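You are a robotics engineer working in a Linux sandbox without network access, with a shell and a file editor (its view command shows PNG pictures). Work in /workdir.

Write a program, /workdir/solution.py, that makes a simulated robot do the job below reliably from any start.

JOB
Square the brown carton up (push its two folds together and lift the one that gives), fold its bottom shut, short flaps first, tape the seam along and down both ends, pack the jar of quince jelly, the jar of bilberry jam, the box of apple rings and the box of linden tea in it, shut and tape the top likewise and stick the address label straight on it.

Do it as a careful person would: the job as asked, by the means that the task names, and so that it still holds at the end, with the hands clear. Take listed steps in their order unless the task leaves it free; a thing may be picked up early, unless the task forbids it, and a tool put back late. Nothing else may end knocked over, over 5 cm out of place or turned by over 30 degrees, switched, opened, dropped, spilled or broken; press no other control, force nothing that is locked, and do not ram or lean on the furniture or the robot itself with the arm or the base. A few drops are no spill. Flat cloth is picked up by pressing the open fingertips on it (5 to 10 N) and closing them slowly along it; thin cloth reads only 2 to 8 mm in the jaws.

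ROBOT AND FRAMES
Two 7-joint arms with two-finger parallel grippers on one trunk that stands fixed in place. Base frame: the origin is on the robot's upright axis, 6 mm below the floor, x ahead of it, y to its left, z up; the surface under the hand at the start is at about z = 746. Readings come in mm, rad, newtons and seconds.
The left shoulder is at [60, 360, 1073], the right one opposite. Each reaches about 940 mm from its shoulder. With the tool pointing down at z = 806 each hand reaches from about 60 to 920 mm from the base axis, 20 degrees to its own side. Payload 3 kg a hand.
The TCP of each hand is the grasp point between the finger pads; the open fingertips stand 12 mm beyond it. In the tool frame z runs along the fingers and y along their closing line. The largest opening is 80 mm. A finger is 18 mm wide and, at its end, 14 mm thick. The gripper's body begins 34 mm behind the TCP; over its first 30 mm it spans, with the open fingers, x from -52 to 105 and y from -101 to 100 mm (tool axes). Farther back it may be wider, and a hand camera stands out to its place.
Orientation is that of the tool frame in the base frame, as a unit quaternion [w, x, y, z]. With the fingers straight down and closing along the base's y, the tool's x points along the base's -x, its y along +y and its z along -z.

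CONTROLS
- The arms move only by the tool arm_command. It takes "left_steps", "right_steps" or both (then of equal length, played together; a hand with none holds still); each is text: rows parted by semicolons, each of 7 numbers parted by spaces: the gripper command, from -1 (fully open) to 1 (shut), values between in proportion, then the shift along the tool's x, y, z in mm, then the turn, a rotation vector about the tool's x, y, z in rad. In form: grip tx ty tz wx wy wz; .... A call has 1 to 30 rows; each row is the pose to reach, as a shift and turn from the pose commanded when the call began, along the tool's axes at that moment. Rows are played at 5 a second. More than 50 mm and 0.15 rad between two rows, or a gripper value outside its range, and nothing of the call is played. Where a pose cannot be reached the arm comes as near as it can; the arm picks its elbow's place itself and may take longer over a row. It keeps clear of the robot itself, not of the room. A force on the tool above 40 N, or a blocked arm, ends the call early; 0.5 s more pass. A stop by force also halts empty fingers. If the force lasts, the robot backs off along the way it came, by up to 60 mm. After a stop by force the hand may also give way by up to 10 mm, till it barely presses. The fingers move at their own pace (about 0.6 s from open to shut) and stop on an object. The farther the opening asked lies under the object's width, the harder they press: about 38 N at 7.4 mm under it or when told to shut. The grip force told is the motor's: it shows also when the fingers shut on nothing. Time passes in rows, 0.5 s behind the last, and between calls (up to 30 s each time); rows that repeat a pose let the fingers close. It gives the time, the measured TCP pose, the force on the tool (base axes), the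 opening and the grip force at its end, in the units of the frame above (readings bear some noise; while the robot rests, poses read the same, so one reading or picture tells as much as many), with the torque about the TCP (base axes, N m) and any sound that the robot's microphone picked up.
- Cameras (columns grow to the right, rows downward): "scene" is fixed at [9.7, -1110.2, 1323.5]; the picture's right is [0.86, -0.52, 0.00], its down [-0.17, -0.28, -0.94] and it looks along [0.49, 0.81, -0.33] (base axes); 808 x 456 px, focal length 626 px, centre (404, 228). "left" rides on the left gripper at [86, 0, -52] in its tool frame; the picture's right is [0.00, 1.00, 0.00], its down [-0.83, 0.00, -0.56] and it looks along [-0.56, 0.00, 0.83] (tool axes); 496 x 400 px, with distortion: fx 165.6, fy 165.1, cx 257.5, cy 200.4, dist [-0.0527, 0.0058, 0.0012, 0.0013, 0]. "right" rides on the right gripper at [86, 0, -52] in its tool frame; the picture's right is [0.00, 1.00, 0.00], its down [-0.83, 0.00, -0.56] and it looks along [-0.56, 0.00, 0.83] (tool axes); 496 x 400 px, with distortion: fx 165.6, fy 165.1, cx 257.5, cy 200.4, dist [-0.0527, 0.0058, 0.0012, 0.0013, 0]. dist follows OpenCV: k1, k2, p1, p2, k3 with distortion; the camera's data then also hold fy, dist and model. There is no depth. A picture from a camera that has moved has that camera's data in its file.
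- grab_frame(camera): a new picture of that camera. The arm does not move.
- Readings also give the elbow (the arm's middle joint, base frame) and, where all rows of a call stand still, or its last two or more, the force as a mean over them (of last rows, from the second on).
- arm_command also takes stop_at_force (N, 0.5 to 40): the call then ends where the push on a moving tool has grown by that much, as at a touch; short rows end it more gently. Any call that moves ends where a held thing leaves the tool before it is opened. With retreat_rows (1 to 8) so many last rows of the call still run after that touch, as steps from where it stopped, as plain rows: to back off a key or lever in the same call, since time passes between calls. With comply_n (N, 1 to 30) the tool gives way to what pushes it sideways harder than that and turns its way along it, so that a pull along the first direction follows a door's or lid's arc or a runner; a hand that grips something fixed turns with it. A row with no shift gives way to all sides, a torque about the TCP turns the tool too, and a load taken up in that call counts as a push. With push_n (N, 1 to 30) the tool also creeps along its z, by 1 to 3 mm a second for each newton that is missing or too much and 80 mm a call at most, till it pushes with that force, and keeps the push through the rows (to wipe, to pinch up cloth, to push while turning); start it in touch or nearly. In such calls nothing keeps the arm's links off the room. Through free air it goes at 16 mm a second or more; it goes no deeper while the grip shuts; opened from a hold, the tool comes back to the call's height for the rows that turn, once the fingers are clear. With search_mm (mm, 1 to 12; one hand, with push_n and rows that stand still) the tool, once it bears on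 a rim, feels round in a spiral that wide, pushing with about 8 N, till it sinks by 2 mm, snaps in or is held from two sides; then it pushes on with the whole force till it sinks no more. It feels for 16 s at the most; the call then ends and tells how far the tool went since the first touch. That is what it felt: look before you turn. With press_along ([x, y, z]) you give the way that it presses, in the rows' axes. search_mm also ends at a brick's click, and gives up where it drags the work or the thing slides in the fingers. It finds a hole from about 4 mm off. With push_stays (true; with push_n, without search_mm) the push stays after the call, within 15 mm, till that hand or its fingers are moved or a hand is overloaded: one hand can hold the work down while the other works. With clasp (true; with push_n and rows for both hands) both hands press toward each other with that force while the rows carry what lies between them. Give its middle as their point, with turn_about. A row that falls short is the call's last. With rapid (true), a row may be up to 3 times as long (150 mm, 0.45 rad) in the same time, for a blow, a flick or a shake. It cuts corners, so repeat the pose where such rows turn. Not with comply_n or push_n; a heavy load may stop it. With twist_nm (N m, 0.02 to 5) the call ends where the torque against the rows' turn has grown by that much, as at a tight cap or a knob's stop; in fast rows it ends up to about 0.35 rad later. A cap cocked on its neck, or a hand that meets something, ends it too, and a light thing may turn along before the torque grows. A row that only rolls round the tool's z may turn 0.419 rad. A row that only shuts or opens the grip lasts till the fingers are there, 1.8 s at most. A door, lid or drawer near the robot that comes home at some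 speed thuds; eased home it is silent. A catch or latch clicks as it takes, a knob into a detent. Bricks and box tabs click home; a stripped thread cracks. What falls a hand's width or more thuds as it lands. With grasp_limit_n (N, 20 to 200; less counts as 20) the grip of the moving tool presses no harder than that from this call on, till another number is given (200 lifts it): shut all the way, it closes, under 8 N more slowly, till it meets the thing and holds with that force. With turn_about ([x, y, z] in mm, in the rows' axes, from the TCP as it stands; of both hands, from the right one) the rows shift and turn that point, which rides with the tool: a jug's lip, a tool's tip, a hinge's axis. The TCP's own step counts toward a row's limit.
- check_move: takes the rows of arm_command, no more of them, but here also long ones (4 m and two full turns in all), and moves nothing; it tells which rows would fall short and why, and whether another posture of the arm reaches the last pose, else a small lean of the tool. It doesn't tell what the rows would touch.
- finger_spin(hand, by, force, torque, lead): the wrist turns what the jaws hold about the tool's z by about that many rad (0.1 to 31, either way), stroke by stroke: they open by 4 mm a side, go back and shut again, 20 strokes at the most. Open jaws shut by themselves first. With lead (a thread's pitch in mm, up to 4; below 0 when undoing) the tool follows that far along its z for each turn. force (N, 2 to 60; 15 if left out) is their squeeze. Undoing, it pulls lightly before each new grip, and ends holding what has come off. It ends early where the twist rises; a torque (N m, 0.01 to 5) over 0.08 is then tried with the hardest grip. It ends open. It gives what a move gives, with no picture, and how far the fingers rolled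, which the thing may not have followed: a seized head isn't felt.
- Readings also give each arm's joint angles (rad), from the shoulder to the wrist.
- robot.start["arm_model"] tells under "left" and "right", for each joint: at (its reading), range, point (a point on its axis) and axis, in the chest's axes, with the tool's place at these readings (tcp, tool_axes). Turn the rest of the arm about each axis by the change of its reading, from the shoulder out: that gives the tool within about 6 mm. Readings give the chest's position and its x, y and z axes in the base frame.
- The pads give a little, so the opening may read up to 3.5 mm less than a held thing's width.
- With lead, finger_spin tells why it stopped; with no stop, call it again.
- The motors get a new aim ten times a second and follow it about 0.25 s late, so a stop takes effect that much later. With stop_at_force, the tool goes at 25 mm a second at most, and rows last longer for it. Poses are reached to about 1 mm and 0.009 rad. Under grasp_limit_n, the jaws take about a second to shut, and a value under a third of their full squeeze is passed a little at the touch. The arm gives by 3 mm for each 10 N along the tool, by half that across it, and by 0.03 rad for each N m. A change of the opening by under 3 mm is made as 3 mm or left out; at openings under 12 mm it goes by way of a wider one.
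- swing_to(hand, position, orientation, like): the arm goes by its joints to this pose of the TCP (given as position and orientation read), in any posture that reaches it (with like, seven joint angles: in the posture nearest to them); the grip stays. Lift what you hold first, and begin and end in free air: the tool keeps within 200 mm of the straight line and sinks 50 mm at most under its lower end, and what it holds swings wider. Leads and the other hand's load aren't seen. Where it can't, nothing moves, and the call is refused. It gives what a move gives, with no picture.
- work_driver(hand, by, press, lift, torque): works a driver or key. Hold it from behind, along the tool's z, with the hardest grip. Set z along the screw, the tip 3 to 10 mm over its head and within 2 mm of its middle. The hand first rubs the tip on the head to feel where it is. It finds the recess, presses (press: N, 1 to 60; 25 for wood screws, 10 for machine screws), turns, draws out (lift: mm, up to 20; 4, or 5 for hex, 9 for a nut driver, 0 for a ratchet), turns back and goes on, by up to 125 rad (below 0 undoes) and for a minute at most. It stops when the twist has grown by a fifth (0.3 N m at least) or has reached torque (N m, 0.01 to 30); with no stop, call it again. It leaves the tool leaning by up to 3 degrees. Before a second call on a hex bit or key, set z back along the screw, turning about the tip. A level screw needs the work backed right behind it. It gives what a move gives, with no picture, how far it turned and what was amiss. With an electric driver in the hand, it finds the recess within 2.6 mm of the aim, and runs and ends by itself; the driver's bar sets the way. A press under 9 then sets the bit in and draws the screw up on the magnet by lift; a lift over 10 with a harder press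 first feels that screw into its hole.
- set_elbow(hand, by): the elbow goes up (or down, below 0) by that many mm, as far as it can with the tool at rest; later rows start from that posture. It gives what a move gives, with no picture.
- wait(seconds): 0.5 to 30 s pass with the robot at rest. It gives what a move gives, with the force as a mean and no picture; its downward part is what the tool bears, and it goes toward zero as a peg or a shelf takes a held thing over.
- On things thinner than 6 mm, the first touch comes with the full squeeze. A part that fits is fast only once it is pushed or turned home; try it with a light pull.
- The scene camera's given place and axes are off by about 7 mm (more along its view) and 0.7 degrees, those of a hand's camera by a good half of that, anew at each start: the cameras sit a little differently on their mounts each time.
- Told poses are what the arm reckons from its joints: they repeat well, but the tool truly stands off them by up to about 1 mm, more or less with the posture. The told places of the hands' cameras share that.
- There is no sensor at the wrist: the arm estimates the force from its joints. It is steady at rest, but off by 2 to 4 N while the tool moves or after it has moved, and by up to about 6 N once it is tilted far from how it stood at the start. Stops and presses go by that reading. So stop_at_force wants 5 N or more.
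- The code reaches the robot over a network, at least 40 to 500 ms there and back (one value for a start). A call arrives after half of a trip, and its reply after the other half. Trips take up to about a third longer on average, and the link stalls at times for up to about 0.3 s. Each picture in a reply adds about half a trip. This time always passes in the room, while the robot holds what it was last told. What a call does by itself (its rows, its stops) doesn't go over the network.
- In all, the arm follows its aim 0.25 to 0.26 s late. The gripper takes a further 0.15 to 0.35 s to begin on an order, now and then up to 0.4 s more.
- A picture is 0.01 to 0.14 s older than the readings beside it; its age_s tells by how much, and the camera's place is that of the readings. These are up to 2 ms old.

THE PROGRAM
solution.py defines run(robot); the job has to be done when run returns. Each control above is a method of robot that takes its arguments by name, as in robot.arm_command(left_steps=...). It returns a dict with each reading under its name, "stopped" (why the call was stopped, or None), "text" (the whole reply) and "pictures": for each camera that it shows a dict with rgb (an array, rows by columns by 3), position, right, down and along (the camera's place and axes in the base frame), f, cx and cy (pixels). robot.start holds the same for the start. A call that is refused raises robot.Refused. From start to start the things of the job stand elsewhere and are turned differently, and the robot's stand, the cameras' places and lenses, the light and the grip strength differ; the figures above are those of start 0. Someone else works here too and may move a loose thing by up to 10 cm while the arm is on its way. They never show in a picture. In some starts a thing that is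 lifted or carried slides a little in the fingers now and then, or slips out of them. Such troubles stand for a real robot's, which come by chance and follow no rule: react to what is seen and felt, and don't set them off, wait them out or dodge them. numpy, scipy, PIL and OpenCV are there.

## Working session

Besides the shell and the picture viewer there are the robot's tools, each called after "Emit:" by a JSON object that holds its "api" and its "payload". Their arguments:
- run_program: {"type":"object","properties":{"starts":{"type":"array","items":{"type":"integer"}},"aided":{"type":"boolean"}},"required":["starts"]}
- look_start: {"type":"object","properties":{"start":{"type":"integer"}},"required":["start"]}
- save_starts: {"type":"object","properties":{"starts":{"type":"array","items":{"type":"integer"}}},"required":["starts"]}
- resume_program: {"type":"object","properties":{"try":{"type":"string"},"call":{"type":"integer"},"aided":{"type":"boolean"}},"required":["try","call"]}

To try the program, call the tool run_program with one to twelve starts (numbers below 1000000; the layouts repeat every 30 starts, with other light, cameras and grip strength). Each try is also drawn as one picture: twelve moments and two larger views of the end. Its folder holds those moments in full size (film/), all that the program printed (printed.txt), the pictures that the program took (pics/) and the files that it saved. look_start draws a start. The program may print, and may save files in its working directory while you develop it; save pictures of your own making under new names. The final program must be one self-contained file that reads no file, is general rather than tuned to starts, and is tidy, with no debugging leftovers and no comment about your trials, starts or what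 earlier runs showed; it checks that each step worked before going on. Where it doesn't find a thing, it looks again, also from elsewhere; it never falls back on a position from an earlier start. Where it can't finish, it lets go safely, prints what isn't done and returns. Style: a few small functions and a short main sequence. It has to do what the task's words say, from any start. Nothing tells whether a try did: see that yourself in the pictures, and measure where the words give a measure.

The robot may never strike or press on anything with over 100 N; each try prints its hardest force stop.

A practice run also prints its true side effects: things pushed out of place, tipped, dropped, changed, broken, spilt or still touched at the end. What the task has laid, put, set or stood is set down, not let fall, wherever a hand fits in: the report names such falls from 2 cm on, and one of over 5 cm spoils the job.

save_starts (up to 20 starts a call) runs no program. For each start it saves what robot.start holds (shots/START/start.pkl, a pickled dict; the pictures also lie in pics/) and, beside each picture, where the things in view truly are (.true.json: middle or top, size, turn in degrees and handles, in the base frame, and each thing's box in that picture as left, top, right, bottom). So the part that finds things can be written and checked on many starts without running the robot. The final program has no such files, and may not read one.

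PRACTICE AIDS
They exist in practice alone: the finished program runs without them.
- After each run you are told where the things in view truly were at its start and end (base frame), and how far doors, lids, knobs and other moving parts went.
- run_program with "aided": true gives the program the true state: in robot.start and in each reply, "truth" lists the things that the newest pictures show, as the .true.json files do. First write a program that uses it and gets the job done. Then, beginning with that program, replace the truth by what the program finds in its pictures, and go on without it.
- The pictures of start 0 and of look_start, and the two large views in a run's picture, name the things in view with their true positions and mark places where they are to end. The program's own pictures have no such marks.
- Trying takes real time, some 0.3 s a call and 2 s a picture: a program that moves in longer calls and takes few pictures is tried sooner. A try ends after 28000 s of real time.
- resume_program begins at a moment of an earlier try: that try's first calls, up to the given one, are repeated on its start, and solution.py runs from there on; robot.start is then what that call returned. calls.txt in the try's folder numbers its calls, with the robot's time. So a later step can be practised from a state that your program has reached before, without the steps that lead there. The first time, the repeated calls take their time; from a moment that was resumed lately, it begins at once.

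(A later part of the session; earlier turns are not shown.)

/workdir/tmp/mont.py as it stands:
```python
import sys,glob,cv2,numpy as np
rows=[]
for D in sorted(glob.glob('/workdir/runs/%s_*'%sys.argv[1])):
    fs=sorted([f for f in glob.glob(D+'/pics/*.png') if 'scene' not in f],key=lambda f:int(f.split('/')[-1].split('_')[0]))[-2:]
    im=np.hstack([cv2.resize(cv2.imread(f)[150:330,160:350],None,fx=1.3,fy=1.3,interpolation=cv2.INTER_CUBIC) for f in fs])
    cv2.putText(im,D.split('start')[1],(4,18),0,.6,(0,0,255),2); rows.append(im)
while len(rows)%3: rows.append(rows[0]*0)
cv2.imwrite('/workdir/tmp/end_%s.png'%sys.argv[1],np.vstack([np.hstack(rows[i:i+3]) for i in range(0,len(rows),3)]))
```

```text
truly, at the start (base frame, mm): brown carton middle [530.0, 43.0, 747.0], turned -93.0 degrees; jar of quince jelly middle [423.0, 295.0, 777.0], turned 111.0 degrees; brown carton inside top [486.0, 45.0, 834.0], turned -93.0 degrees; jar of bilberry jam middle [535.0, -298.0, 777.0], turned -96.0 degrees; box of apple rings middle [392.0, -293.0, 766.0], turned -108.0 degrees; box of linden tea middle [551.0, 348.0, 764.0], turned -110.0 degrees; address label middle [705.0, 192.0, 821.0], turned -64.0 degrees; brown carton back wall middle [520.0, -127.0, 757.0], turned to 178.0 degrees (shut 90.0, open 0.0); brown carton right wall middle [518.0, -162.0, 750.0], turned to 2.0 degrees (shut 90.0, open 0.0); brown carton back top flap middle [614.0, -132.0, 757.0], turned to 0.0 degrees (shut 90.0, open 0.0); brown carton back bottom flap middle [426.0, -121.0, 757.0], turned to 0.0 degrees (shut 90.0, open 0.0); brown carton right bottom flap middle [428.0, -156.0, 750.0], turned to -0.0 degrees (shut 90.0, open 0.0); label feeder middle [728.0, 204.0, 783.0], turned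 -64.0 degrees; brown carton front top flap middle [624.0, 37.0, 747.0], turned to 0.0 degrees (shut 90.0, open 0.0); brown carton left wall middle [532.0, 78.0, 754.0], turned to 2.0 degrees (shut 90.0, open 0.0); brown carton front bottom flap middle [436.0, 48.0, 747.0], turned to 0.0 degrees (shut 90.0, open 0.0)
truly, at the end (base frame, mm): brown carton middle [498.0, 88.0, 798.0], turned 0.0 degrees; address label middle [500.0, 43.0, 851.0], turned -89.0 degrees; brown carton front top flap middle [498.0, 45.0, 849.0], turned to 90.0 degrees (shut 90.0, open 0.0); brown carton back top flap middle [504.0, -42.0, 849.0], turned to 90.0 degrees (shut 90.0, open 0.0); brown carton back wall middle [504.0, -85.0, 798.0], turned to 92.3 degrees (shut 90.0, open 0.0); brown carton left top flap middle [422.0, 3.0, 845.0], turned to 89.7 degrees (shut 90.0, open 0.0); blue tape gun middle [616.0, -448.0, 775.0], turned -4.0 degrees; brown carton right top flap middle [580.0, 0.0, 845.0], turned to 89.7 degrees (shut 90.0, open 0.0); label feeder middle [728.0, 203.0, 783.0], turned -64.0 degrees; brown carton left wall middle [379.0, 1.0, 798.0], turned to 87.7 degrees (shut 90.0, open 0.0); brown carton right wall middle [623.0, 1.0, 798.0], turned to 87.7 degrees (shut 90.0, open 0.0)
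truly, parts that move: brown carton back wall turns from 90 (shut) to 0 (open) degrees: 178 at the start, 84.9 to 178 on the way, 92.3 at the end; brown carton right wall turns from 90 (shut) to 0 (open) degrees: 2 at the start, 2 to 95.1 on the way, 87.7 at the end; brown carton back top flap turns from 90 (shut) to 0 (open) degrees: 0 at the start, 0 to 90.3 on the way, 90 at the end; brown carton back bottom flap turns from 90 (shut) to 0 (open) degrees: 0 at the start, -1.5 to 90.3 on the way, 90 at the end; brown carton right bottom flap turns from 90 (shut) to 0 (open) degrees: -0 at the start, -0 to 91.8 on the way, 89.7 at the end; brown carton front top flap turns from 90 (shut) to 0 (open) degrees: 0 at the start, 0 to 90.3 on the way, 90 at the end; brown carton left wall turns from 90 (shut) to 0 (open) degrees: 2 at the start, 2 to 95.1 on the way, 87.7 at the end; brown carton front bottom flap turns from 90 (shut) to 0 (open) degrees: 0 at the start, -2.2 to 90.3 on the way, 90 at the end
The carton is packed, taped and labelled.

start 542214: the program ran to its end; ended at 1329 s after 650 calls; force stops 0; side effects: none; picture: runs/117_start542214/film.png
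truly, at the start (base frame, mm): brown carton middle [375.0, 50.0, 740.0], turned -3.0 degrees; jar of quince jelly middle [380.0, 400.0, 769.0], turned 142.0 degrees; brown carton inside top [373.0, 6.0, 827.0], turned -3.0 degrees; jar of bilberry jam middle [527.0, -188.0, 769.0], turned 90.0 degrees; box of apple rings middle [317.0, -299.0, 758.0], turned -73.0 degrees; box of linden tea middle [306.0, 293.0, 756.0], turned -6.0 degrees; address label middle [499.0, 383.0, 813.0], turned -119.0 degrees; brown carton back bottom flap middle [540.0, -52.0, 750.0], turned to 0.0 degrees (shut 90.0, open 0.0); brown carton right bottom flap middle [575.0, -50.0, 743.0], turned to -0.0 degrees (shut 90.0, open 0.0); brown carton back wall middle [545.0, 41.0, 750.0], turned to 178.0 degrees (shut 90.0, open 0.0); brown carton front bottom flap middle [370.0, -43.0, 740.0], turned to 0.0 degrees (shut 90.0, open 0.0); brown carton left bottom flap middle [336.0, -38.0, 747.0], turned to 0.0 degrees (shut 90.0, open 0.0); label feeder middle [521.0, 370.0, 776.0], turned -119.0 degrees; brown carton left wall middle [340.0, 52.0, 747.0], turned to 2.0 degrees (shut 90.0, open 0.0); brown carton back top flap middle [550.0, 135.0, 750.0], turned to 0.0 degrees (shut 90.0, open 0.0); brown carton front top flap middle [380.0, 144.0, 740.0], turned to 0.0 degrees (shut 90.0, open 0.0)
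truly, at the end (base frame, mm): brown carton middle [439.0, 18.0, 791.0], turned 0.0 degrees; address label middle [444.0, -27.0, 844.0], turned -89.0 degrees; brown carton back top flap middle [446.0, -113.0, 842.0], turned to 89.6 degrees (shut 90.0, open 0.0); label feeder middle [521.0, 370.0, 776.0], turned -119.0 degrees; brown carton back wall middle [447.0, -156.0, 791.0], turned to 92.3 degrees (shut 90.0, open 0.0); brown carton right top flap middle [522.0, -70.0, 838.0], turned to 89.7 degrees (shut 90.0, open 0.0); brown carton left top flap middle [364.0, -68.0, 838.0], turned to 89.7 degrees (shut 90.0, open 0.0); blue tape gun middle [487.0, -441.0, 767.0], turned -7.0 degrees; brown carton front top flap middle [439.0, -26.0, 842.0], turned to 89.7 degrees (shut 90.0, open 0.0); brown carton right wall middle [565.0, -69.0, 791.0], turned to 87.7 degrees (shut 90.0, open 0.0); brown carton left wall middle [321.0, -70.0, 791.0], turned to 87.7 degrees (shut 90.0, open 0.0); brown carton front bottom flap middle [439.0, -26.0, 740.0], turned to 90.0 degrees (shut 90.0, open 0.0)
truly, parts that move: brown carton back bottom flap turns from 90 (shut) to 0 (open) degrees: 0 at the start, -1.5 to 90.3 on the way, 90 at the end; brown carton right bottom flap turns from 90 (shut) to 0 (open) degrees: -0 at the start, -0.1 to 92.3 on the way, 89.7 at the end; brown carton back wall turns from 90 (shut) to 0 (open) degrees: 178 at the start, 84.7 to 178 on the way, 92.3 at the end; brown carton front bottom flap turns from 90 (shut) to 0 (open) degrees: 0 at the start, -2.1 to 90.3 on the way, 90 at the end; brown carton left bottom flap turns from 90 (shut) to 0 (open) degrees: 0 at the start, 0 to 90 on the way, 89.7 at the end; brown carton left wall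 turns from 90 (shut) to 0 (open) degrees: 2 at the start, 2 to 95.3 on the way, 87.7 at the end; brown carton back top flap turns from 90 (shut) to 0 (open) degrees: 0 at the start, -0.8 to 90.3 on the way, 89.6 at the end; brown carton front top flap turns from 90 (shut) to 0 (open) degrees: 0 at the start, -0.6 to 90.3 on the way, 89.7 at the end
The linden tea has slipped from the fingers.
The carton is packed, taped and labelled.

start 409538: the program ran to its end; ended at 1457 s after 663 calls; force stops 0; side effects: none; picture: runs/117_start409538/film.png
truly, at the start (base frame, mm): brown carton middle [539.0, 18.0, 748.0], turned -109.0 degrees; jar of quince jelly middle [574.0, 196.0, 777.0], turned 34.0 degrees; brown carton inside top [497.0, 32.0, 835.0], turned -109.0 degrees; jar of bilberry jam middle [449.0, -302.0, 777.0], turned -48.0 degrees; box of apple rings middle [363.0, -278.0, 766.0], turned -13.0 degrees; box of linden tea middle [517.0, 363.0, 764.0], turned -33.0 degrees; address label middle [703.0, 247.0, 821.0], turned -115.0 degrees; label feeder middle [727.0, 236.0, 784.0], turned -115.0 degrees; brown carton back top flap middle [573.0, -173.0, 758.0], turned to 0.0 degrees (shut 90.0, open 0.0); brown carton right top flap middle [558.0, -205.0, 751.0], turned to -0.0 degrees (shut 90.0, open 0.0); brown carton back wall middle [484.0, -143.0, 758.0], turned to 178.0 degrees (shut 90.0, open 0.0); brown carton right wall middle [473.0, -176.0, 751.0], turned to 2.0 degrees (shut 90.0, open 0.0); brown carton back bottom flap middle [396.0, -112.0, 758.0], turned to 0.0 degrees (shut 90.0, open 0.0); brown carton right bottom flap middle [388.0, -147.0, 751.0], turned to -0.0 degrees (shut 90.0, open 0.0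); brown carton left bottom flap middle [466.0, 80.0, 755.0], turned to 0.0 degrees (shut 90.0, open 0.0); brown carton left wall middle [551.0, 51.0, 755.0], turned to 2.0 degrees (shut 90.0, open 0.0)
truly, at the end (base frame, mm): brown carton middle [499.0, 89.0, 799.0], turned -1.0 degrees; address label middle [503.0, 43.0, 852.0], turned -90.0 degrees; brown carton front top flap middle [498.0, 45.0, 850.0], turned to 89.2 degrees (shut 90.0, open 0.0); brown carton back top flap middle [504.0, -42.0, 850.0], turned to 89.0 degrees (shut 90.0, open 0.0); brown carton back wall middle [504.0, -85.0, 799.0], turned to 92.3 degrees (shut 90.0, open 0.0); brown carton left top flap middle [423.0, 4.0, 846.0], turned to 89.7 degrees (shut 90.0, open 0.0); blue tape gun middle [535.0, -506.0, 775.0], turned 0.0 degrees; brown carton right top flap middle [580.0, 0.0, 846.0], turned to 89.7 degrees (shut 90.0, open 0.0); label feeder middle [727.0, 236.0, 784.0], turned -115.0 degrees; brown carton left wall middle [379.0, 3.0, 799.0], turned to 87.7 degrees (shut 90.0, open 0.0); brown carton back bottom flap middle [504.0, -42.0, 748.0], turned to 90.0 degrees (shut 90.0, open 0.0); brown carton right wall middle [623.0, 1.0, 799.0], turned to 87.7 degrees (shut 90.0, open 0.0)
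truly, parts that move: brown carton back top flap turns from 90 (shut) to 0 (open) degrees: 0 at the start, 0 to 90.3 on the way, 89 at the end; brown carton right top flap turns from 90 (shut) to 0 (open) degrees: -0 at the start, -0 to 94 on the way, 89.7 at the end; brown carton back wall turns from 90 (shut) to 0 (open) degrees: 178 at the start, 85.2 to 178 on the way, 92.3 at the end; brown carton right wall turns from 90 (shut) to 0 (open) degrees: 2 at the start, 2 to 94.8 on the way, 87.7 at the end; brown carton back bottom flap turns from 90 (shut) to 0 (open) degrees: 0 at the start, -1.5 to 90.3 on the way, 90 at the end; brown carton right bottom flap turns from 90 (shut) to 0 (open) degrees: -0 at the start, -0 to 91.5 on the way, 89.7 at the end; brown carton left bottom flap turns from 90 (shut) to 0 (open) degrees: 0 at the start, 0 to 90 on the way, 89.7 at the end; brown carton left wall turns from 90 (shut) to 0 (open) degrees: 2 at the start, 2 to 94.8 on the way, 87.7 at the end
The carton is packed, taped and labelled.

start 815628: the program ran to its end; ended at 1439 s after 624 calls; force stops 0; side effects: none; picture: runs/117_start815628/film.png
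truly, at the start (base frame, mm): brown carton middle [476.0, 29.0, 735.0], turned -85.0 degrees; jar of quince jelly middle [398.0, 298.0, 764.0], turned 101.0 degrees; brown carton inside top [431.0, 25.0, 822.0], turned -85.0 degrees; jar of bilberry jam middle [459.0, -304.0, 764.0], turned 0.0 degrees; box of apple rings middle [367.0, -352.0, 753.0], turned 75.0 degrees; box of linden tea middle [487.0, 275.0, 751.0], turned 41.0 degrees; address label middle [591.0, 269.0, 809.0], turned -85.0 degrees; label feeder middle [617.0, 271.0, 771.0], turned -85.0 degrees; brown carton back top flap middle [583.0, -133.0, 745.0], turned to 0.0 degrees (shut 90.0, open 0.0); brown carton right top flap middle [583.0, -168.0, 738.0], turned to -0.0 degrees (shut 90.0, open 0.0); brown carton left wall middle [473.0, 64.0, 742.0], turned to 2.0 degrees (shut 90.0, open 0.0); brown carton left top flap middle [563.0, 71.0, 742.0], turned to 0.0 degrees (shut 90.0, open 0.0); brown carton back wall middle [490.0, -141.0, 745.0], turned to 178.0 degrees (shut 90.0, open 0.0); brown carton right wall middle [493.0, -176.0, 738.0], turned to 2.0 degrees (shut 90.0, open 0.0); brown carton left bottom flap middle [383.0, 56.0, 742.0], turned to 0.0 degrees (shut 90.0, open 0.0); brown carton front top flap middle [569.0, 36.0, 735.0], turned to 0.0 degrees (shut 90.0, open 0.0)
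truly, at the end (base frame, mm): brown carton middle [449.0, 9.0, 786.0], turned 1.0 degrees; address label middle [450.0, -35.0, 839.0], turned -89.0 degrees; brown carton back top flap middle [458.0, -122.0, 837.0], turned to 89.9 degrees (shut 90.0, open 0.0); brown carton back wall middle [459.0, -165.0, 786.0], turned to 92.3 degrees (shut 90.0, open 0.0); brown carton right top flap middle [533.0, -78.0, 833.0], turned to 89.7 degrees (shut 90.0, open 0.0); brown carton left top flap middle [375.0, -78.0, 833.0], turned to 89.7 degrees (shut 90.0, open 0.0); label feeder middle [617.0, 271.0, 771.0], turned -85.0 degrees; brown carton front top flap middle [450.0, -34.0, 837.0], turned to 90.0 degrees (shut 90.0, open 0.0); blue tape gun middle [559.0, -463.0, 762.0], turned 10.0 degrees; brown carton right wall middle [576.0, -76.0, 786.0], turned to 87.7 degrees (shut 90.0, open 0.0); brown carton back bottom flap middle [458.0, -122.0, 735.0], turned to 90.0 degrees (shut 90.0, open 0.0); brown carton left wall middle [332.0, -80.0, 786.0], turned to 87.7 degrees (shut 90.0, open 0.0); brown carton front bottom flap middle [450.0, -34.0, 735.0], turned to 90.0 degrees (shut 90.0, open 0.0)
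truly, parts that move: brown carton back top flap turns from 90 (shut) to 0 (open) degrees: 0 at the start, -1.5 to 90.3 on the way, 89.9 at the end; brown carton right top flap turns from 90 (shut) to 0 (open) degrees: -0 at the start, -0 to 93.6 on the way, 89.7 at the end; brown carton left wall turns from 90 (shut) to 0 (open) degrees: 2 at the start, 2 to 95.3 on the way, 87.7 at the end; brown carton left top flap turns from 90 (shut) to 0 (open) degrees: 0 at the start, 0 to 92.5 on the way, 89.7 at the end; brown carton back wall turns from 90 (shut) to 0 (open) degrees: 178 at the start, 84.7 to 178 on the way, 92.3 at the end; brown carton right wall turns from 90 (shut) to 0 (open) degrees: 2 at the start, 2 to 95.3 on the way, 87.7 at the end; brown carton left bottom flap turns from 90 (shut) to 0 (open) degrees: 0 at the start, 0 to 90 on the way, 89.7 at the end; brown carton front top flap turns from 90 (shut) to 0 (open) degrees: 0 at the start, -0.5 to 90.3 on the way, 90 at the end
The carton is packed, taped and labelled.

start 955866: the program ran to its end; ended at 1382 s after 661 calls; force stops 0; side effects: none; picture: runs/117_start955866/film.png
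truly, at the start (base frame, mm): jar of quince jelly middle [439.0, 267.0, 773.0], turned 25.0 degrees; brown carton inside top [545.0, 99.0, 830.0], turned -120.0 degrees; jar of bilberry jam middle [546.0, -266.0, 773.0], turned -114.0 degrees; box of apple rings middle [431.0, -262.0, 762.0], turned 78.0 degrees; box of linden tea middle [645.0, 291.0, 760.0], turned 177.0 degrees; address label middle [730.0, 309.0, 817.0], turned -85.0 degrees; brown carton back top flap middle [580.0, -117.0, 753.0], turned to 0.0 degrees (shut 90.0, open 0.0); brown carton right top flap middle [559.0, -146.0, 747.0], turned to -0.0 degrees (shut 90.0, open 0.0); brown carton left bottom flap middle [523.0, 152.0, 751.0], turned to 0.0 degrees (shut 90.0, open 0.0); brown carton back wall middle [499.0, -70.0, 753.0], turned to 178.0 degrees (shut 90.0, open 0.0); brown carton right wall middle [481.0, -101.0, 747.0], turned to 2.0 degrees (shut 90.0, open 0.0); brown carton front bottom flap middle [502.0, 124.0, 744.0], turned to 0.0 degrees (shut 90.0, open 0.0); brown carton front top flap middle [665.0, 30.0, 744.0], turned to 0.0 degrees (shut 90.0, open 0.0); brown carton left wall middle [601.0, 107.0, 751.0], turned to 2.0 degrees (shut 90.0, open 0.0); brown carton back bottom flap middle [418.0, -24.0, 753.0], turned to 0.0 degrees (shut 90.0, open 0.0); brown carton right bottom flap middle [404.0, -56.0, 747.0], turned to -0.0 degrees (shut 90.0, open 0.0)
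truly, at the end (base frame, mm): brown carton middle [509.0, 89.0, 794.0], turned -1.0 degrees; address label middle [514.0, 45.0, 847.0], turned -90.0 degrees; brown carton front top flap middle [508.0, 45.0, 845.0], turned to 90.0 degrees (shut 90.0, open 0.0); brown carton back top flap middle [513.0, -42.0, 845.0], turned to 89.9 degrees (shut 90.0, open 0.0); brown carton back wall middle [513.0, -85.0, 794.0], turned to 92.3 degrees (shut 90.0, open 0.0); brown carton left top flap middle [432.0, 4.0, 841.0], turned to 89.7 degrees (shut 90.0, open 0.0); blue tape gun middle [625.0, -444.0, 771.0], turned 15.0 degrees; brown carton right top flap middle [589.0, -1.0, 841.0], turned to 89.7 degrees (shut 90.0, open 0.0); brown carton left wall middle [389.0, 3.0, 794.0], turned to 87.7 degrees (shut 90.0, open 0.0); label feeder middle [756.0, 311.0, 779.0], turned -85.0 degrees; brown carton back bottom flap middle [513.0, -42.0, 744.0], turned to 90.0 degrees (shut 90.0, open 0.0); brown carton right wall middle [633.0, 0.0, 794.0], turned to 87.7 degrees (shut 90.0, open 0.0)
truly, parts that move: brown carton back top flap turns from 90 (shut) to 0 (open) degrees: 0 at the start, -0.2 to 90.3 on the way, 89.9 at the end; brown carton right top flap turns from 90 (shut) to 0 (open) degrees: -0 at the start, -0 to 94.2 on the way, 89.7 at the end; brown carton left bottom flap turns from 90 (shut) to 0 (open) degrees: 0 at the start, 0 to 90 on the way, 89.7 at the end; brown carton back wall turns from 90 (shut) to 0 (open) degrees: 178 at the start, 85.5 to 178 on the way, 92.3 at the end; brown carton right wall turns from 90 (shut) to 0 (open) degrees: 2 at the start, 2 to 94.5 on the way, 87.7 at the end; brown carton front bottom flap turns from 90 (shut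) to 0 (open) degrees: 0 at the start, -2.1 to 90.3 on the way, 90 at the end; brown carton front top flap turns from 90 (shut) to 0 (open) degrees: 0 at the start, 0 to 90.3 on the way, 90 at the end; brown carton left wall turns from 90 (shut) to 0 (open) degrees: 2 at the start, 2 to 94.5 on the way, 87.7 at the end
The carton is packed, taped and labelled.

start 836583: the program ran to its end; ended at 1356 s after 631 calls; force stops 0; side effects: none; picture: runs/117_start836583/film.png
truly, at the start (base frame, mm): brown carton middle [459.0, 113.0, 741.0], turned -50.0 degrees; jar of quince jelly middle [467.0, 343.0, 770.0], turned -24.0 degrees; brown carton inside top [424.0, 85.0, 828.0], turned -50.0 degrees; jar of bilberry jam middle [405.0, -140.0, 770.0], turned 23.0 degrees; box of apple rings middle [357.0, -263.0, 759.0], turned -89.0 degrees; box of linden tea middle [497.0, 453.0, 757.0], turned 68.0 degrees; address label middle [650.0, 348.0, 815.0], turned -81.0 degrees; brown carton back bottom flap middle [496.0, -77.0, 751.0], turned to 0.0 degrees (shut 90.0, open 0.0); brown carton right bottom flap middle [522.0, -101.0, 744.0], turned to -0.0 degrees (shut 90.0, open 0.0); brown carton back wall middle [568.0, -17.0, 751.0], turned to 178.0 degrees (shut 90.0, open 0.0); brown carton right wall middle [591.0, -44.0, 744.0], turned to 2.0 degrees (shut 90.0, open 0.0); brown carton front bottom flap middle [387.0, 53.0, 741.0], turned to 0.0 degrees (shut 90.0, open 0.0); brown carton left bottom flap middle [367.0, 82.0, 748.0], turned to 0.0 degrees (shut 90.0, open 0.0); brown carton back top flap middle [640.0, 44.0, 751.0], turned to 0.0 degrees (shut 90.0, open 0.0); brown carton left top flap middle [505.0, 198.0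, 748.0], turned to 0.0 degrees (shut 90.0, open 0.0); brown carton left wall middle [436.0, 140.0, 748.0], turned to 2.0 degrees (shut 90.0, open 0.0)
truly, at the end (base frame, mm): brown carton middle [509.0, 88.0, 792.0], turned 0.0 degrees; address label middle [511.0, 41.0, 844.0], turned -91.0 degrees; blue tape gun middle [426.0, -411.0, 768.0], turned -8.0 degrees; brown carton front top flap middle [509.0, 45.0, 842.0], turned to 90.0 degrees (shut 90.0, open 0.0); brown carton back top flap middle [516.0, -42.0, 843.0], turned to 90.0 degrees (shut 90.0, open 0.0); brown carton back wall middle [516.0, -86.0, 792.0], turned to 92.3 degrees (shut 90.0, open 0.0); label feeder middle [675.0, 352.0, 777.0], turned -81.0 degrees; brown carton left top flap middle [434.0, 2.0, 839.0], turned to 89.7 degrees (shut 90.0, open 0.0); brown carton right top flap middle [591.0, 0.0, 839.0], turned to 89.7 degrees (shut 90.0, open 0.0); brown carton left wall middle [391.0, 1.0, 792.0], turned to 87.7 degrees (shut 90.0, open 0.0); brown carton back bottom flap middle [516.0, -42.0, 741.0], turned to 90.0 degrees (shut 90.0, open 0.0); brown carton right wall middle [634.0, 1.0, 792.0], turned to 87.7 degrees (shut 90.0, open 0.0)
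truly, parts that move: brown carton back bottom flap turns from 90 (shut) to 0 (open) degrees: 0 at the start, -1.5 to 90.3 on the way, 90 at the end; brown carton right bottom flap turns from 90 (shut) to 0 (open) degrees: -0 at the start, -0.1 to 92.1 on the way, 89.7 at the end; brown carton back wall turns from 90 (shut) to 0 (open) degrees: 178 at the start, 85.4 to 178 on the way, 92.3 at the end; brown carton right wall turns from 90 (shut) to 0 (open) degrees: 2 at the start, 2 to 94.6 on the way, 87.7 at the end; brown carton front bottom flap turns from 90 (shut) to 0 (open) degrees: 0 at the start, -1.7 to 90.3 on the way, 90 at the end; brown carton left bottom flap turns from 90 (shut) to 0 (open) degrees: 0 at the start, 0 to 90 on the way, 89.7 at the end; brown carton back top flap turns from 90 (shut) to 0 (open) degrees: 0 at the start, -0.4 to 90.3 on the way, 90 at the end; brown carton left top flap turns from 90 (shut) to 0 (open) degrees: 0 at the start, 0 to 91.1 on the way, 89.7 at the end
The carton is packed, taped and labelled.

start 622831: the program ran to its end; ended at 1707 s after 679 calls; force stops 0; side effects: none; picture: runs/117_start622831/film.png
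truly, at the start (base frame, mm): brown carton middle [519.0, -6.0, 734.0], turned -94.0 degrees; jar of quince jelly middle [420.0, 257.0, 764.0], turned 8.0 degrees; brown carton inside top [475.0, -2.0, 821.0], turned -94.0 degrees; jar of bilberry jam middle [479.0, -364.0, 764.0], turned -35.0 degrees; box of apple rings middle [337.0, -310.0, 753.0], turned -105.0 degrees; box of linden tea middle [548.0, 176.0, 751.0], turned -24.0 degrees; address label middle [606.0, 296.0, 808.0], turned -85.0 degrees; label feeder middle [632.0, 298.0, 770.0], turned -85.0 degrees; leaflet middle [794.0, -281.0, 865.0], turned -99.0 degrees; brown carton back top flap middle [600.0, -182.0, 744.0], turned to 0.0 degrees (shut 90.0, open 0.0); brown carton right top flap middle [594.0, -217.0, 737.0], turned to -0.0 degrees (shut 90.0, open 0.0); brown carton left wall middle [522.0, 29.0, 741.0], turned to 2.0 degrees (shut 90.0, open 0.0); brown carton left top flap middle [611.0, 23.0, 741.0], turned to 0.0 degrees (shut 90.0, open 0.0); brown carton back wall middle [507.0, -175.0, 744.0], turned to 178.0 degrees (shut 90.0, open 0.0); brown carton left bottom flap middle [432.0, 36.0, 741.0], turned to 0.0 degrees (shut 90.0, open 0.0); brown carton front top flap middle [613.0, -13.0, 734.0], turned to 0.0 degrees (shut 90.0, open 0.0)
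truly, at the end (base frame, mm): brown carton middle [469.0, 38.0, 785.0], turned 0.0 degrees; address label middle [474.0, -7.0, 838.0], turned -88.0 degrees; brown carton back top flap middle [476.0, -92.0, 836.0], turned to 89.9 degrees (shut 90.0, open 0.0); brown carton back wall middle [476.0, -135.0, 785.0], turned to 92.3 degrees (shut 90.0, open 0.0); label feeder middle [632.0, 298.0, 770.0], turned -85.0 degrees; brown carton right top flap middle [552.0, -50.0, 832.0], turned to 89.7 degrees (shut 90.0, open 0.0); brown carton left top flap middle [394.0, -47.0, 832.0], turned to 89.7 degrees (shut 90.0, open 0.0); brown carton front top flap middle [469.0, -5.0, 836.0], turned to 90.0 degrees (shut 90.0, open 0.0); brown carton left wall middle [351.0, -49.0, 785.0], turned to 87.7 degrees (shut 90.0, open 0.0); brown carton right wall middle [595.0, -48.0, 785.0], turned to 87.7 degrees (shut 90.0, open 0.0); blue tape gun middle [497.0, -541.0, 762.0], turned -4.0 degrees; leaflet middle [794.0, -281.0, 865.0], turned -99.0 degrees; brown carton front bottom flap middle [469.0, -5.0, 734.0], turned to 90.0 degrees (shut 90.0, open 0.0)
truly, parts that move: brown carton back top flap turns from 90 (shut) to 0 (open) degrees: 0 at the start, -1.5 to 90.3 on the way, 89.9 at the end; brown carton right top flap turns from 90 (shut) to 0 (open) degrees: -0 at the start, -0 to 93.7 on the way, 89.7 at the end; brown carton left wall turns from 90 (shut) to 0 (open) degrees: 2 at the start, 2 to 95 on the way, 87.7 at the end; brown carton left top flap turns from 90 (shut) to 0 (open) degrees: 0 at the start, 0 to 92.8 on the way, 89.7 at the end; brown carton back wall turns from 90 (shut) to 0 (open) degrees: 178 at the start, 85 to 178 on the way, 92.3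 at the end; brown carton left bottom flap turns from 90 (shut) to 0 (open) degrees: 0 at the start, 0 to 90 on the way, 89.7 at the end; brown carton front top flap turns from 90 (shut) to 0 (open) degrees: 0 at the start, -0.5 to 90.3 on the way, 90 at the end; brown carton back bottom flap turns from 90 (shut) to 0 (open) degrees: 0 at the start, -1.5 to 90.3 on the way, 90 at the end
survey: the feeder is not to be seen
The tape gun has slipped from the fingers.
The carton is packed, taped and labelled.

start 557431: the program ran to its end; ended at 1324 s after 616 calls; force stops 0; side effects: none; picture: runs/117_start557431/film.png
truly, at the start (base frame, mm): brown carton middle [519.0, -6.0, 743.0], turned -94.0 degrees; jar of quince jelly middle [420.0, 257.0, 772.0], turned 8.0 degrees; brown carton inside top [475.0, -2.0, 830.0], turned -94.0 degrees; jar of bilberry jam middle [479.0, -364.0, 772.0], turned -35.0 degrees; box of apple rings middle [337.0, -310.0, 761.0], turned -105.0 degrees; box of linden tea middle [548.0, 176.0, 759.0], turned -24.0 degrees; address label middle [606.0, 296.0, 816.0], turned -85.0 degrees; label feeder middle [632.0, 298.0, 779.0], turned -85.0 degrees; brown carton back top flap middle [600.0, -182.0, 753.0], turned to 0.0 degrees (shut 90.0, open 0.0); brown carton right top flap middle [594.0, -217.0, 746.0], turned to -0.0 degrees (shut 90.0, open 0.0); brown carton back wall middle [507.0, -175.0, 753.0], turned to 178.0 degrees (shut 90.0, open 0.0); brown carton right wall middle [504.0, -210.0, 746.0], turned to 2.0 degrees (shut 90.0, open 0.0); leaflet middle [794.0, -281.0, 874.0], turned -99.0 degrees; brown carton right bottom flap middle [414.0, -204.0, 746.0], turned to -0.0 degrees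 (shut 90.0, open 0.0); brown carton left wall middle [522.0, 29.0, 750.0], turned to 2.0 degrees (shut 90.0, open 0.0); brown carton back bottom flap middle [413.0, -168.0, 753.0], turned to 0.0 degrees (shut 90.0, open 0.0)
truly, at the end (base frame, mm): brown carton middle [468.0, 39.0, 794.0], turned 0.0 degrees; address label middle [470.0, -4.0, 846.0], turned -89.0 degrees; brown carton back top flap middle [474.0, -91.0, 844.0], turned to 89.9 degrees (shut 90.0, open 0.0); brown carton back wall middle [474.0, -134.0, 794.0], turned to 92.3 degrees (shut 90.0, open 0.0); label feeder middle [632.0, 298.0, 779.0], turned -85.0 degrees; brown carton right top flap middle [550.0, -49.0, 841.0], turned to 89.7 degrees (shut 90.0, open 0.0); brown carton left top flap middle [393.0, -46.0, 841.0], turned to 89.7 degrees (shut 90.0, open 0.0); brown carton front top flap middle [468.0, -4.0, 844.0], turned to 90.0 degrees (shut 90.0, open 0.0); brown carton back bottom flap middle [474.0, -91.0, 743.0], turned to 90.0 degrees (shut 90.0, open 0.0); brown carton left wall middle [349.0, -47.0, 794.0], turned to 87.7 degrees (shut 90.0, open 0.0); brown carton right wall middle [593.0, -48.0, 794.0], turned to 87.7 degrees (shut 90.0, open 0.0); blue tape gun middle [495.0, -540.0, 770.0], turned -3.0 degrees; leaflet middle [794.0, -281.0, 874.0], turned -99.0 degrees; brown carton front bottom flap middle [468.0, -4.0, 743.0], turned to 90.0 degrees (shut 90.0, open 0.0)
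truly, parts that move: brown carton back top flap turns from 90 (shut) to 0 (open) degrees: 0 at the start, -1.3 to 90.3 on the way, 89.9 at the end; brown carton right top flap turns from 90 (shut) to 0 (open) degrees: -0 at the start, -0 to 93.5 on the way, 89.7 at the end; brown carton back wall turns from 90 (shut) to 0 (open) degrees: 178 at the start, 85.3 to 178 on the way, 92.3 at the end; brown carton right wall turns from 90 (shut) to 0 (open) degrees: 2 at the start, 2 to 94.7 on the way, 87.7 at the end; brown carton right bottom flap turns from 90 (shut) to 0 (open) degrees: -0 at the start, -0 to 91.8 on the way, 89.7 at the end; brown carton left wall turns from 90 (shut) to 0 (open) degrees: 2 at the start, 2 to 94.7 on the way, 87.7 at the end; brown carton back bottom flap turns from 90 (shut) to 0 (open) degrees: 0 at the start, -1.5 to 90.3 on the way, 90 at the end; brown carton left top flap turns from 90 (shut) to 0 (open) degrees: 0 at the start, 0 to 92.5 on the way, 89.7 at the end
The carton is packed, taped and labelled.

start 800085: the program ran to its end; ended at 1338 s after 609 calls; force stops 0; side effects: none; picture: runs/117_start800085/film.png
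truly, at the start (base frame, mm): brown carton middle [612.0, 16.0, 737.0], turned -91.0 degrees; jar of quince jelly middle [807.0, 4.0, 766.0], turned 26.0 degrees; brown carton inside top [567.0, 17.0, 824.0], turned -91.0 degrees; jar of bilberry jam middle [778.0, -317.0, 766.0], turned 4.0 degrees; box of apple rings middle [537.0, -330.0, 755.0], turned 19.0 degrees; box of linden tea middle [574.0, 313.0, 753.0], turned 155.0 degrees; address label middle [746.0, 316.0, 810.0], turned -105.0 degrees; label feeder middle [771.0, 309.0, 773.0], turned -105.0 degrees; brown carton right bottom flap middle [518.0, -187.0, 740.0], turned to -0.0 degrees (shut 90.0, open 0.0); brown carton back bottom flap middle [515.0, -152.0, 747.0], turned to 0.0 degrees (shut 90.0, open 0.0); brown carton right wall middle [608.0, -189.0, 740.0], turned to 2.0 degrees (shut 90.0, open 0.0); brown carton back wall middle [608.0, -154.0, 747.0], turned to 178.0 degrees (shut 90.0, open 0.0); brown carton left wall middle [613.0, 51.0, 744.0], turned to 2.0 degrees (shut 90.0, open 0.0); brown carton left bottom flap middle [523.0, 53.0, 744.0], turned to 0.0 degrees (shut 90.0, open 0.0); brown carton left top flap middle [703.0, 49.0, 744.0], turned to 0.0 degrees (shut 90.0, open 0.0); brown carton right top flap middle [698.0, -191.0, 740.0], turned to -0.0 degrees (shut 90.0, open 0.0)
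truly, at the end (base frame, mm): brown carton middle [567.0, 98.0, 788.0], turned 0.0 degrees; address label middle [567.0, 53.0, 840.0], turned -90.0 degrees; brown carton front top flap middle [567.0, 55.0, 838.0], turned to 90.0 degrees (shut 90.0, open 0.0); brown carton back top flap middle [574.0, -32.0, 838.0], turned to 89.9 degrees (shut 90.0, open 0.0); brown carton left top flap middle [492.0, 13.0, 835.0], turned to 89.7 degrees (shut 90.0, open 0.0); brown carton back wall middle [574.0, -76.0, 788.0], turned to 92.3 degrees (shut 90.0, open 0.0); brown carton left wall middle [449.0, 11.0, 788.0], turned to 87.7 degrees (shut 90.0, open 0.0); brown carton right top flap middle [649.0, 10.0, 835.0], turned to 89.7 degrees (shut 90.0, open 0.0); blue tape gun middle [677.0, -474.0, 764.0], turned 17.0 degrees; label feeder middle [771.0, 309.0, 773.0], turned -105.0 degrees; brown carton back bottom flap middle [574.0, -32.0, 737.0], turned to 90.0 degrees (shut 90.0, open 0.0)
truly, parts that move: brown carton right bottom flap turns from 90 (shut) to 0 (open) degrees: -0 at the start, -0 to 93.2 on the way, 89.7 at the end; brown carton back bottom flap turns from 90 (shut) to 0 (open) degrees: 0 at the start, -1.5 to 90.3 on the way, 90 at the end; brown carton right wall turns from 90 (shut) to 0 (open) degrees: 2 at the start, 2 to 94.2 on the way, 87.7 at the end; brown carton back wall turns from 90 (shut) to 0 (open) degrees: 178 at the start, 85.8 to 178 on the way, 92.3 at the end; brown carton left wall turns from 90 (shut) to 0 (open) degrees: 2 at the start, 2 to 94.3 on the way, 87.7 at the end; brown carton left bottom flap turns from 90 (shut) to 0 (open) degrees: 0 at the start, 0 to 90 on the way, 89.7 at the end; brown carton left top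 flap turns from 90 (shut) to 0 (open) degrees: 0 at the start, 0 to 91.5 on the way, 89.7 at the end; brown carton right top flap turns from 90 (shut) to 0 (open) degrees: -0 at the start, -0 to 93.2 on the way, 89.7 at the end
The carton is packed, taped and labelled.
```

```bash
cd /workdir && python3 tmp/mont.py 117; cmp solution.py tmp/solution_117.py && echo same
```

```text
same
```

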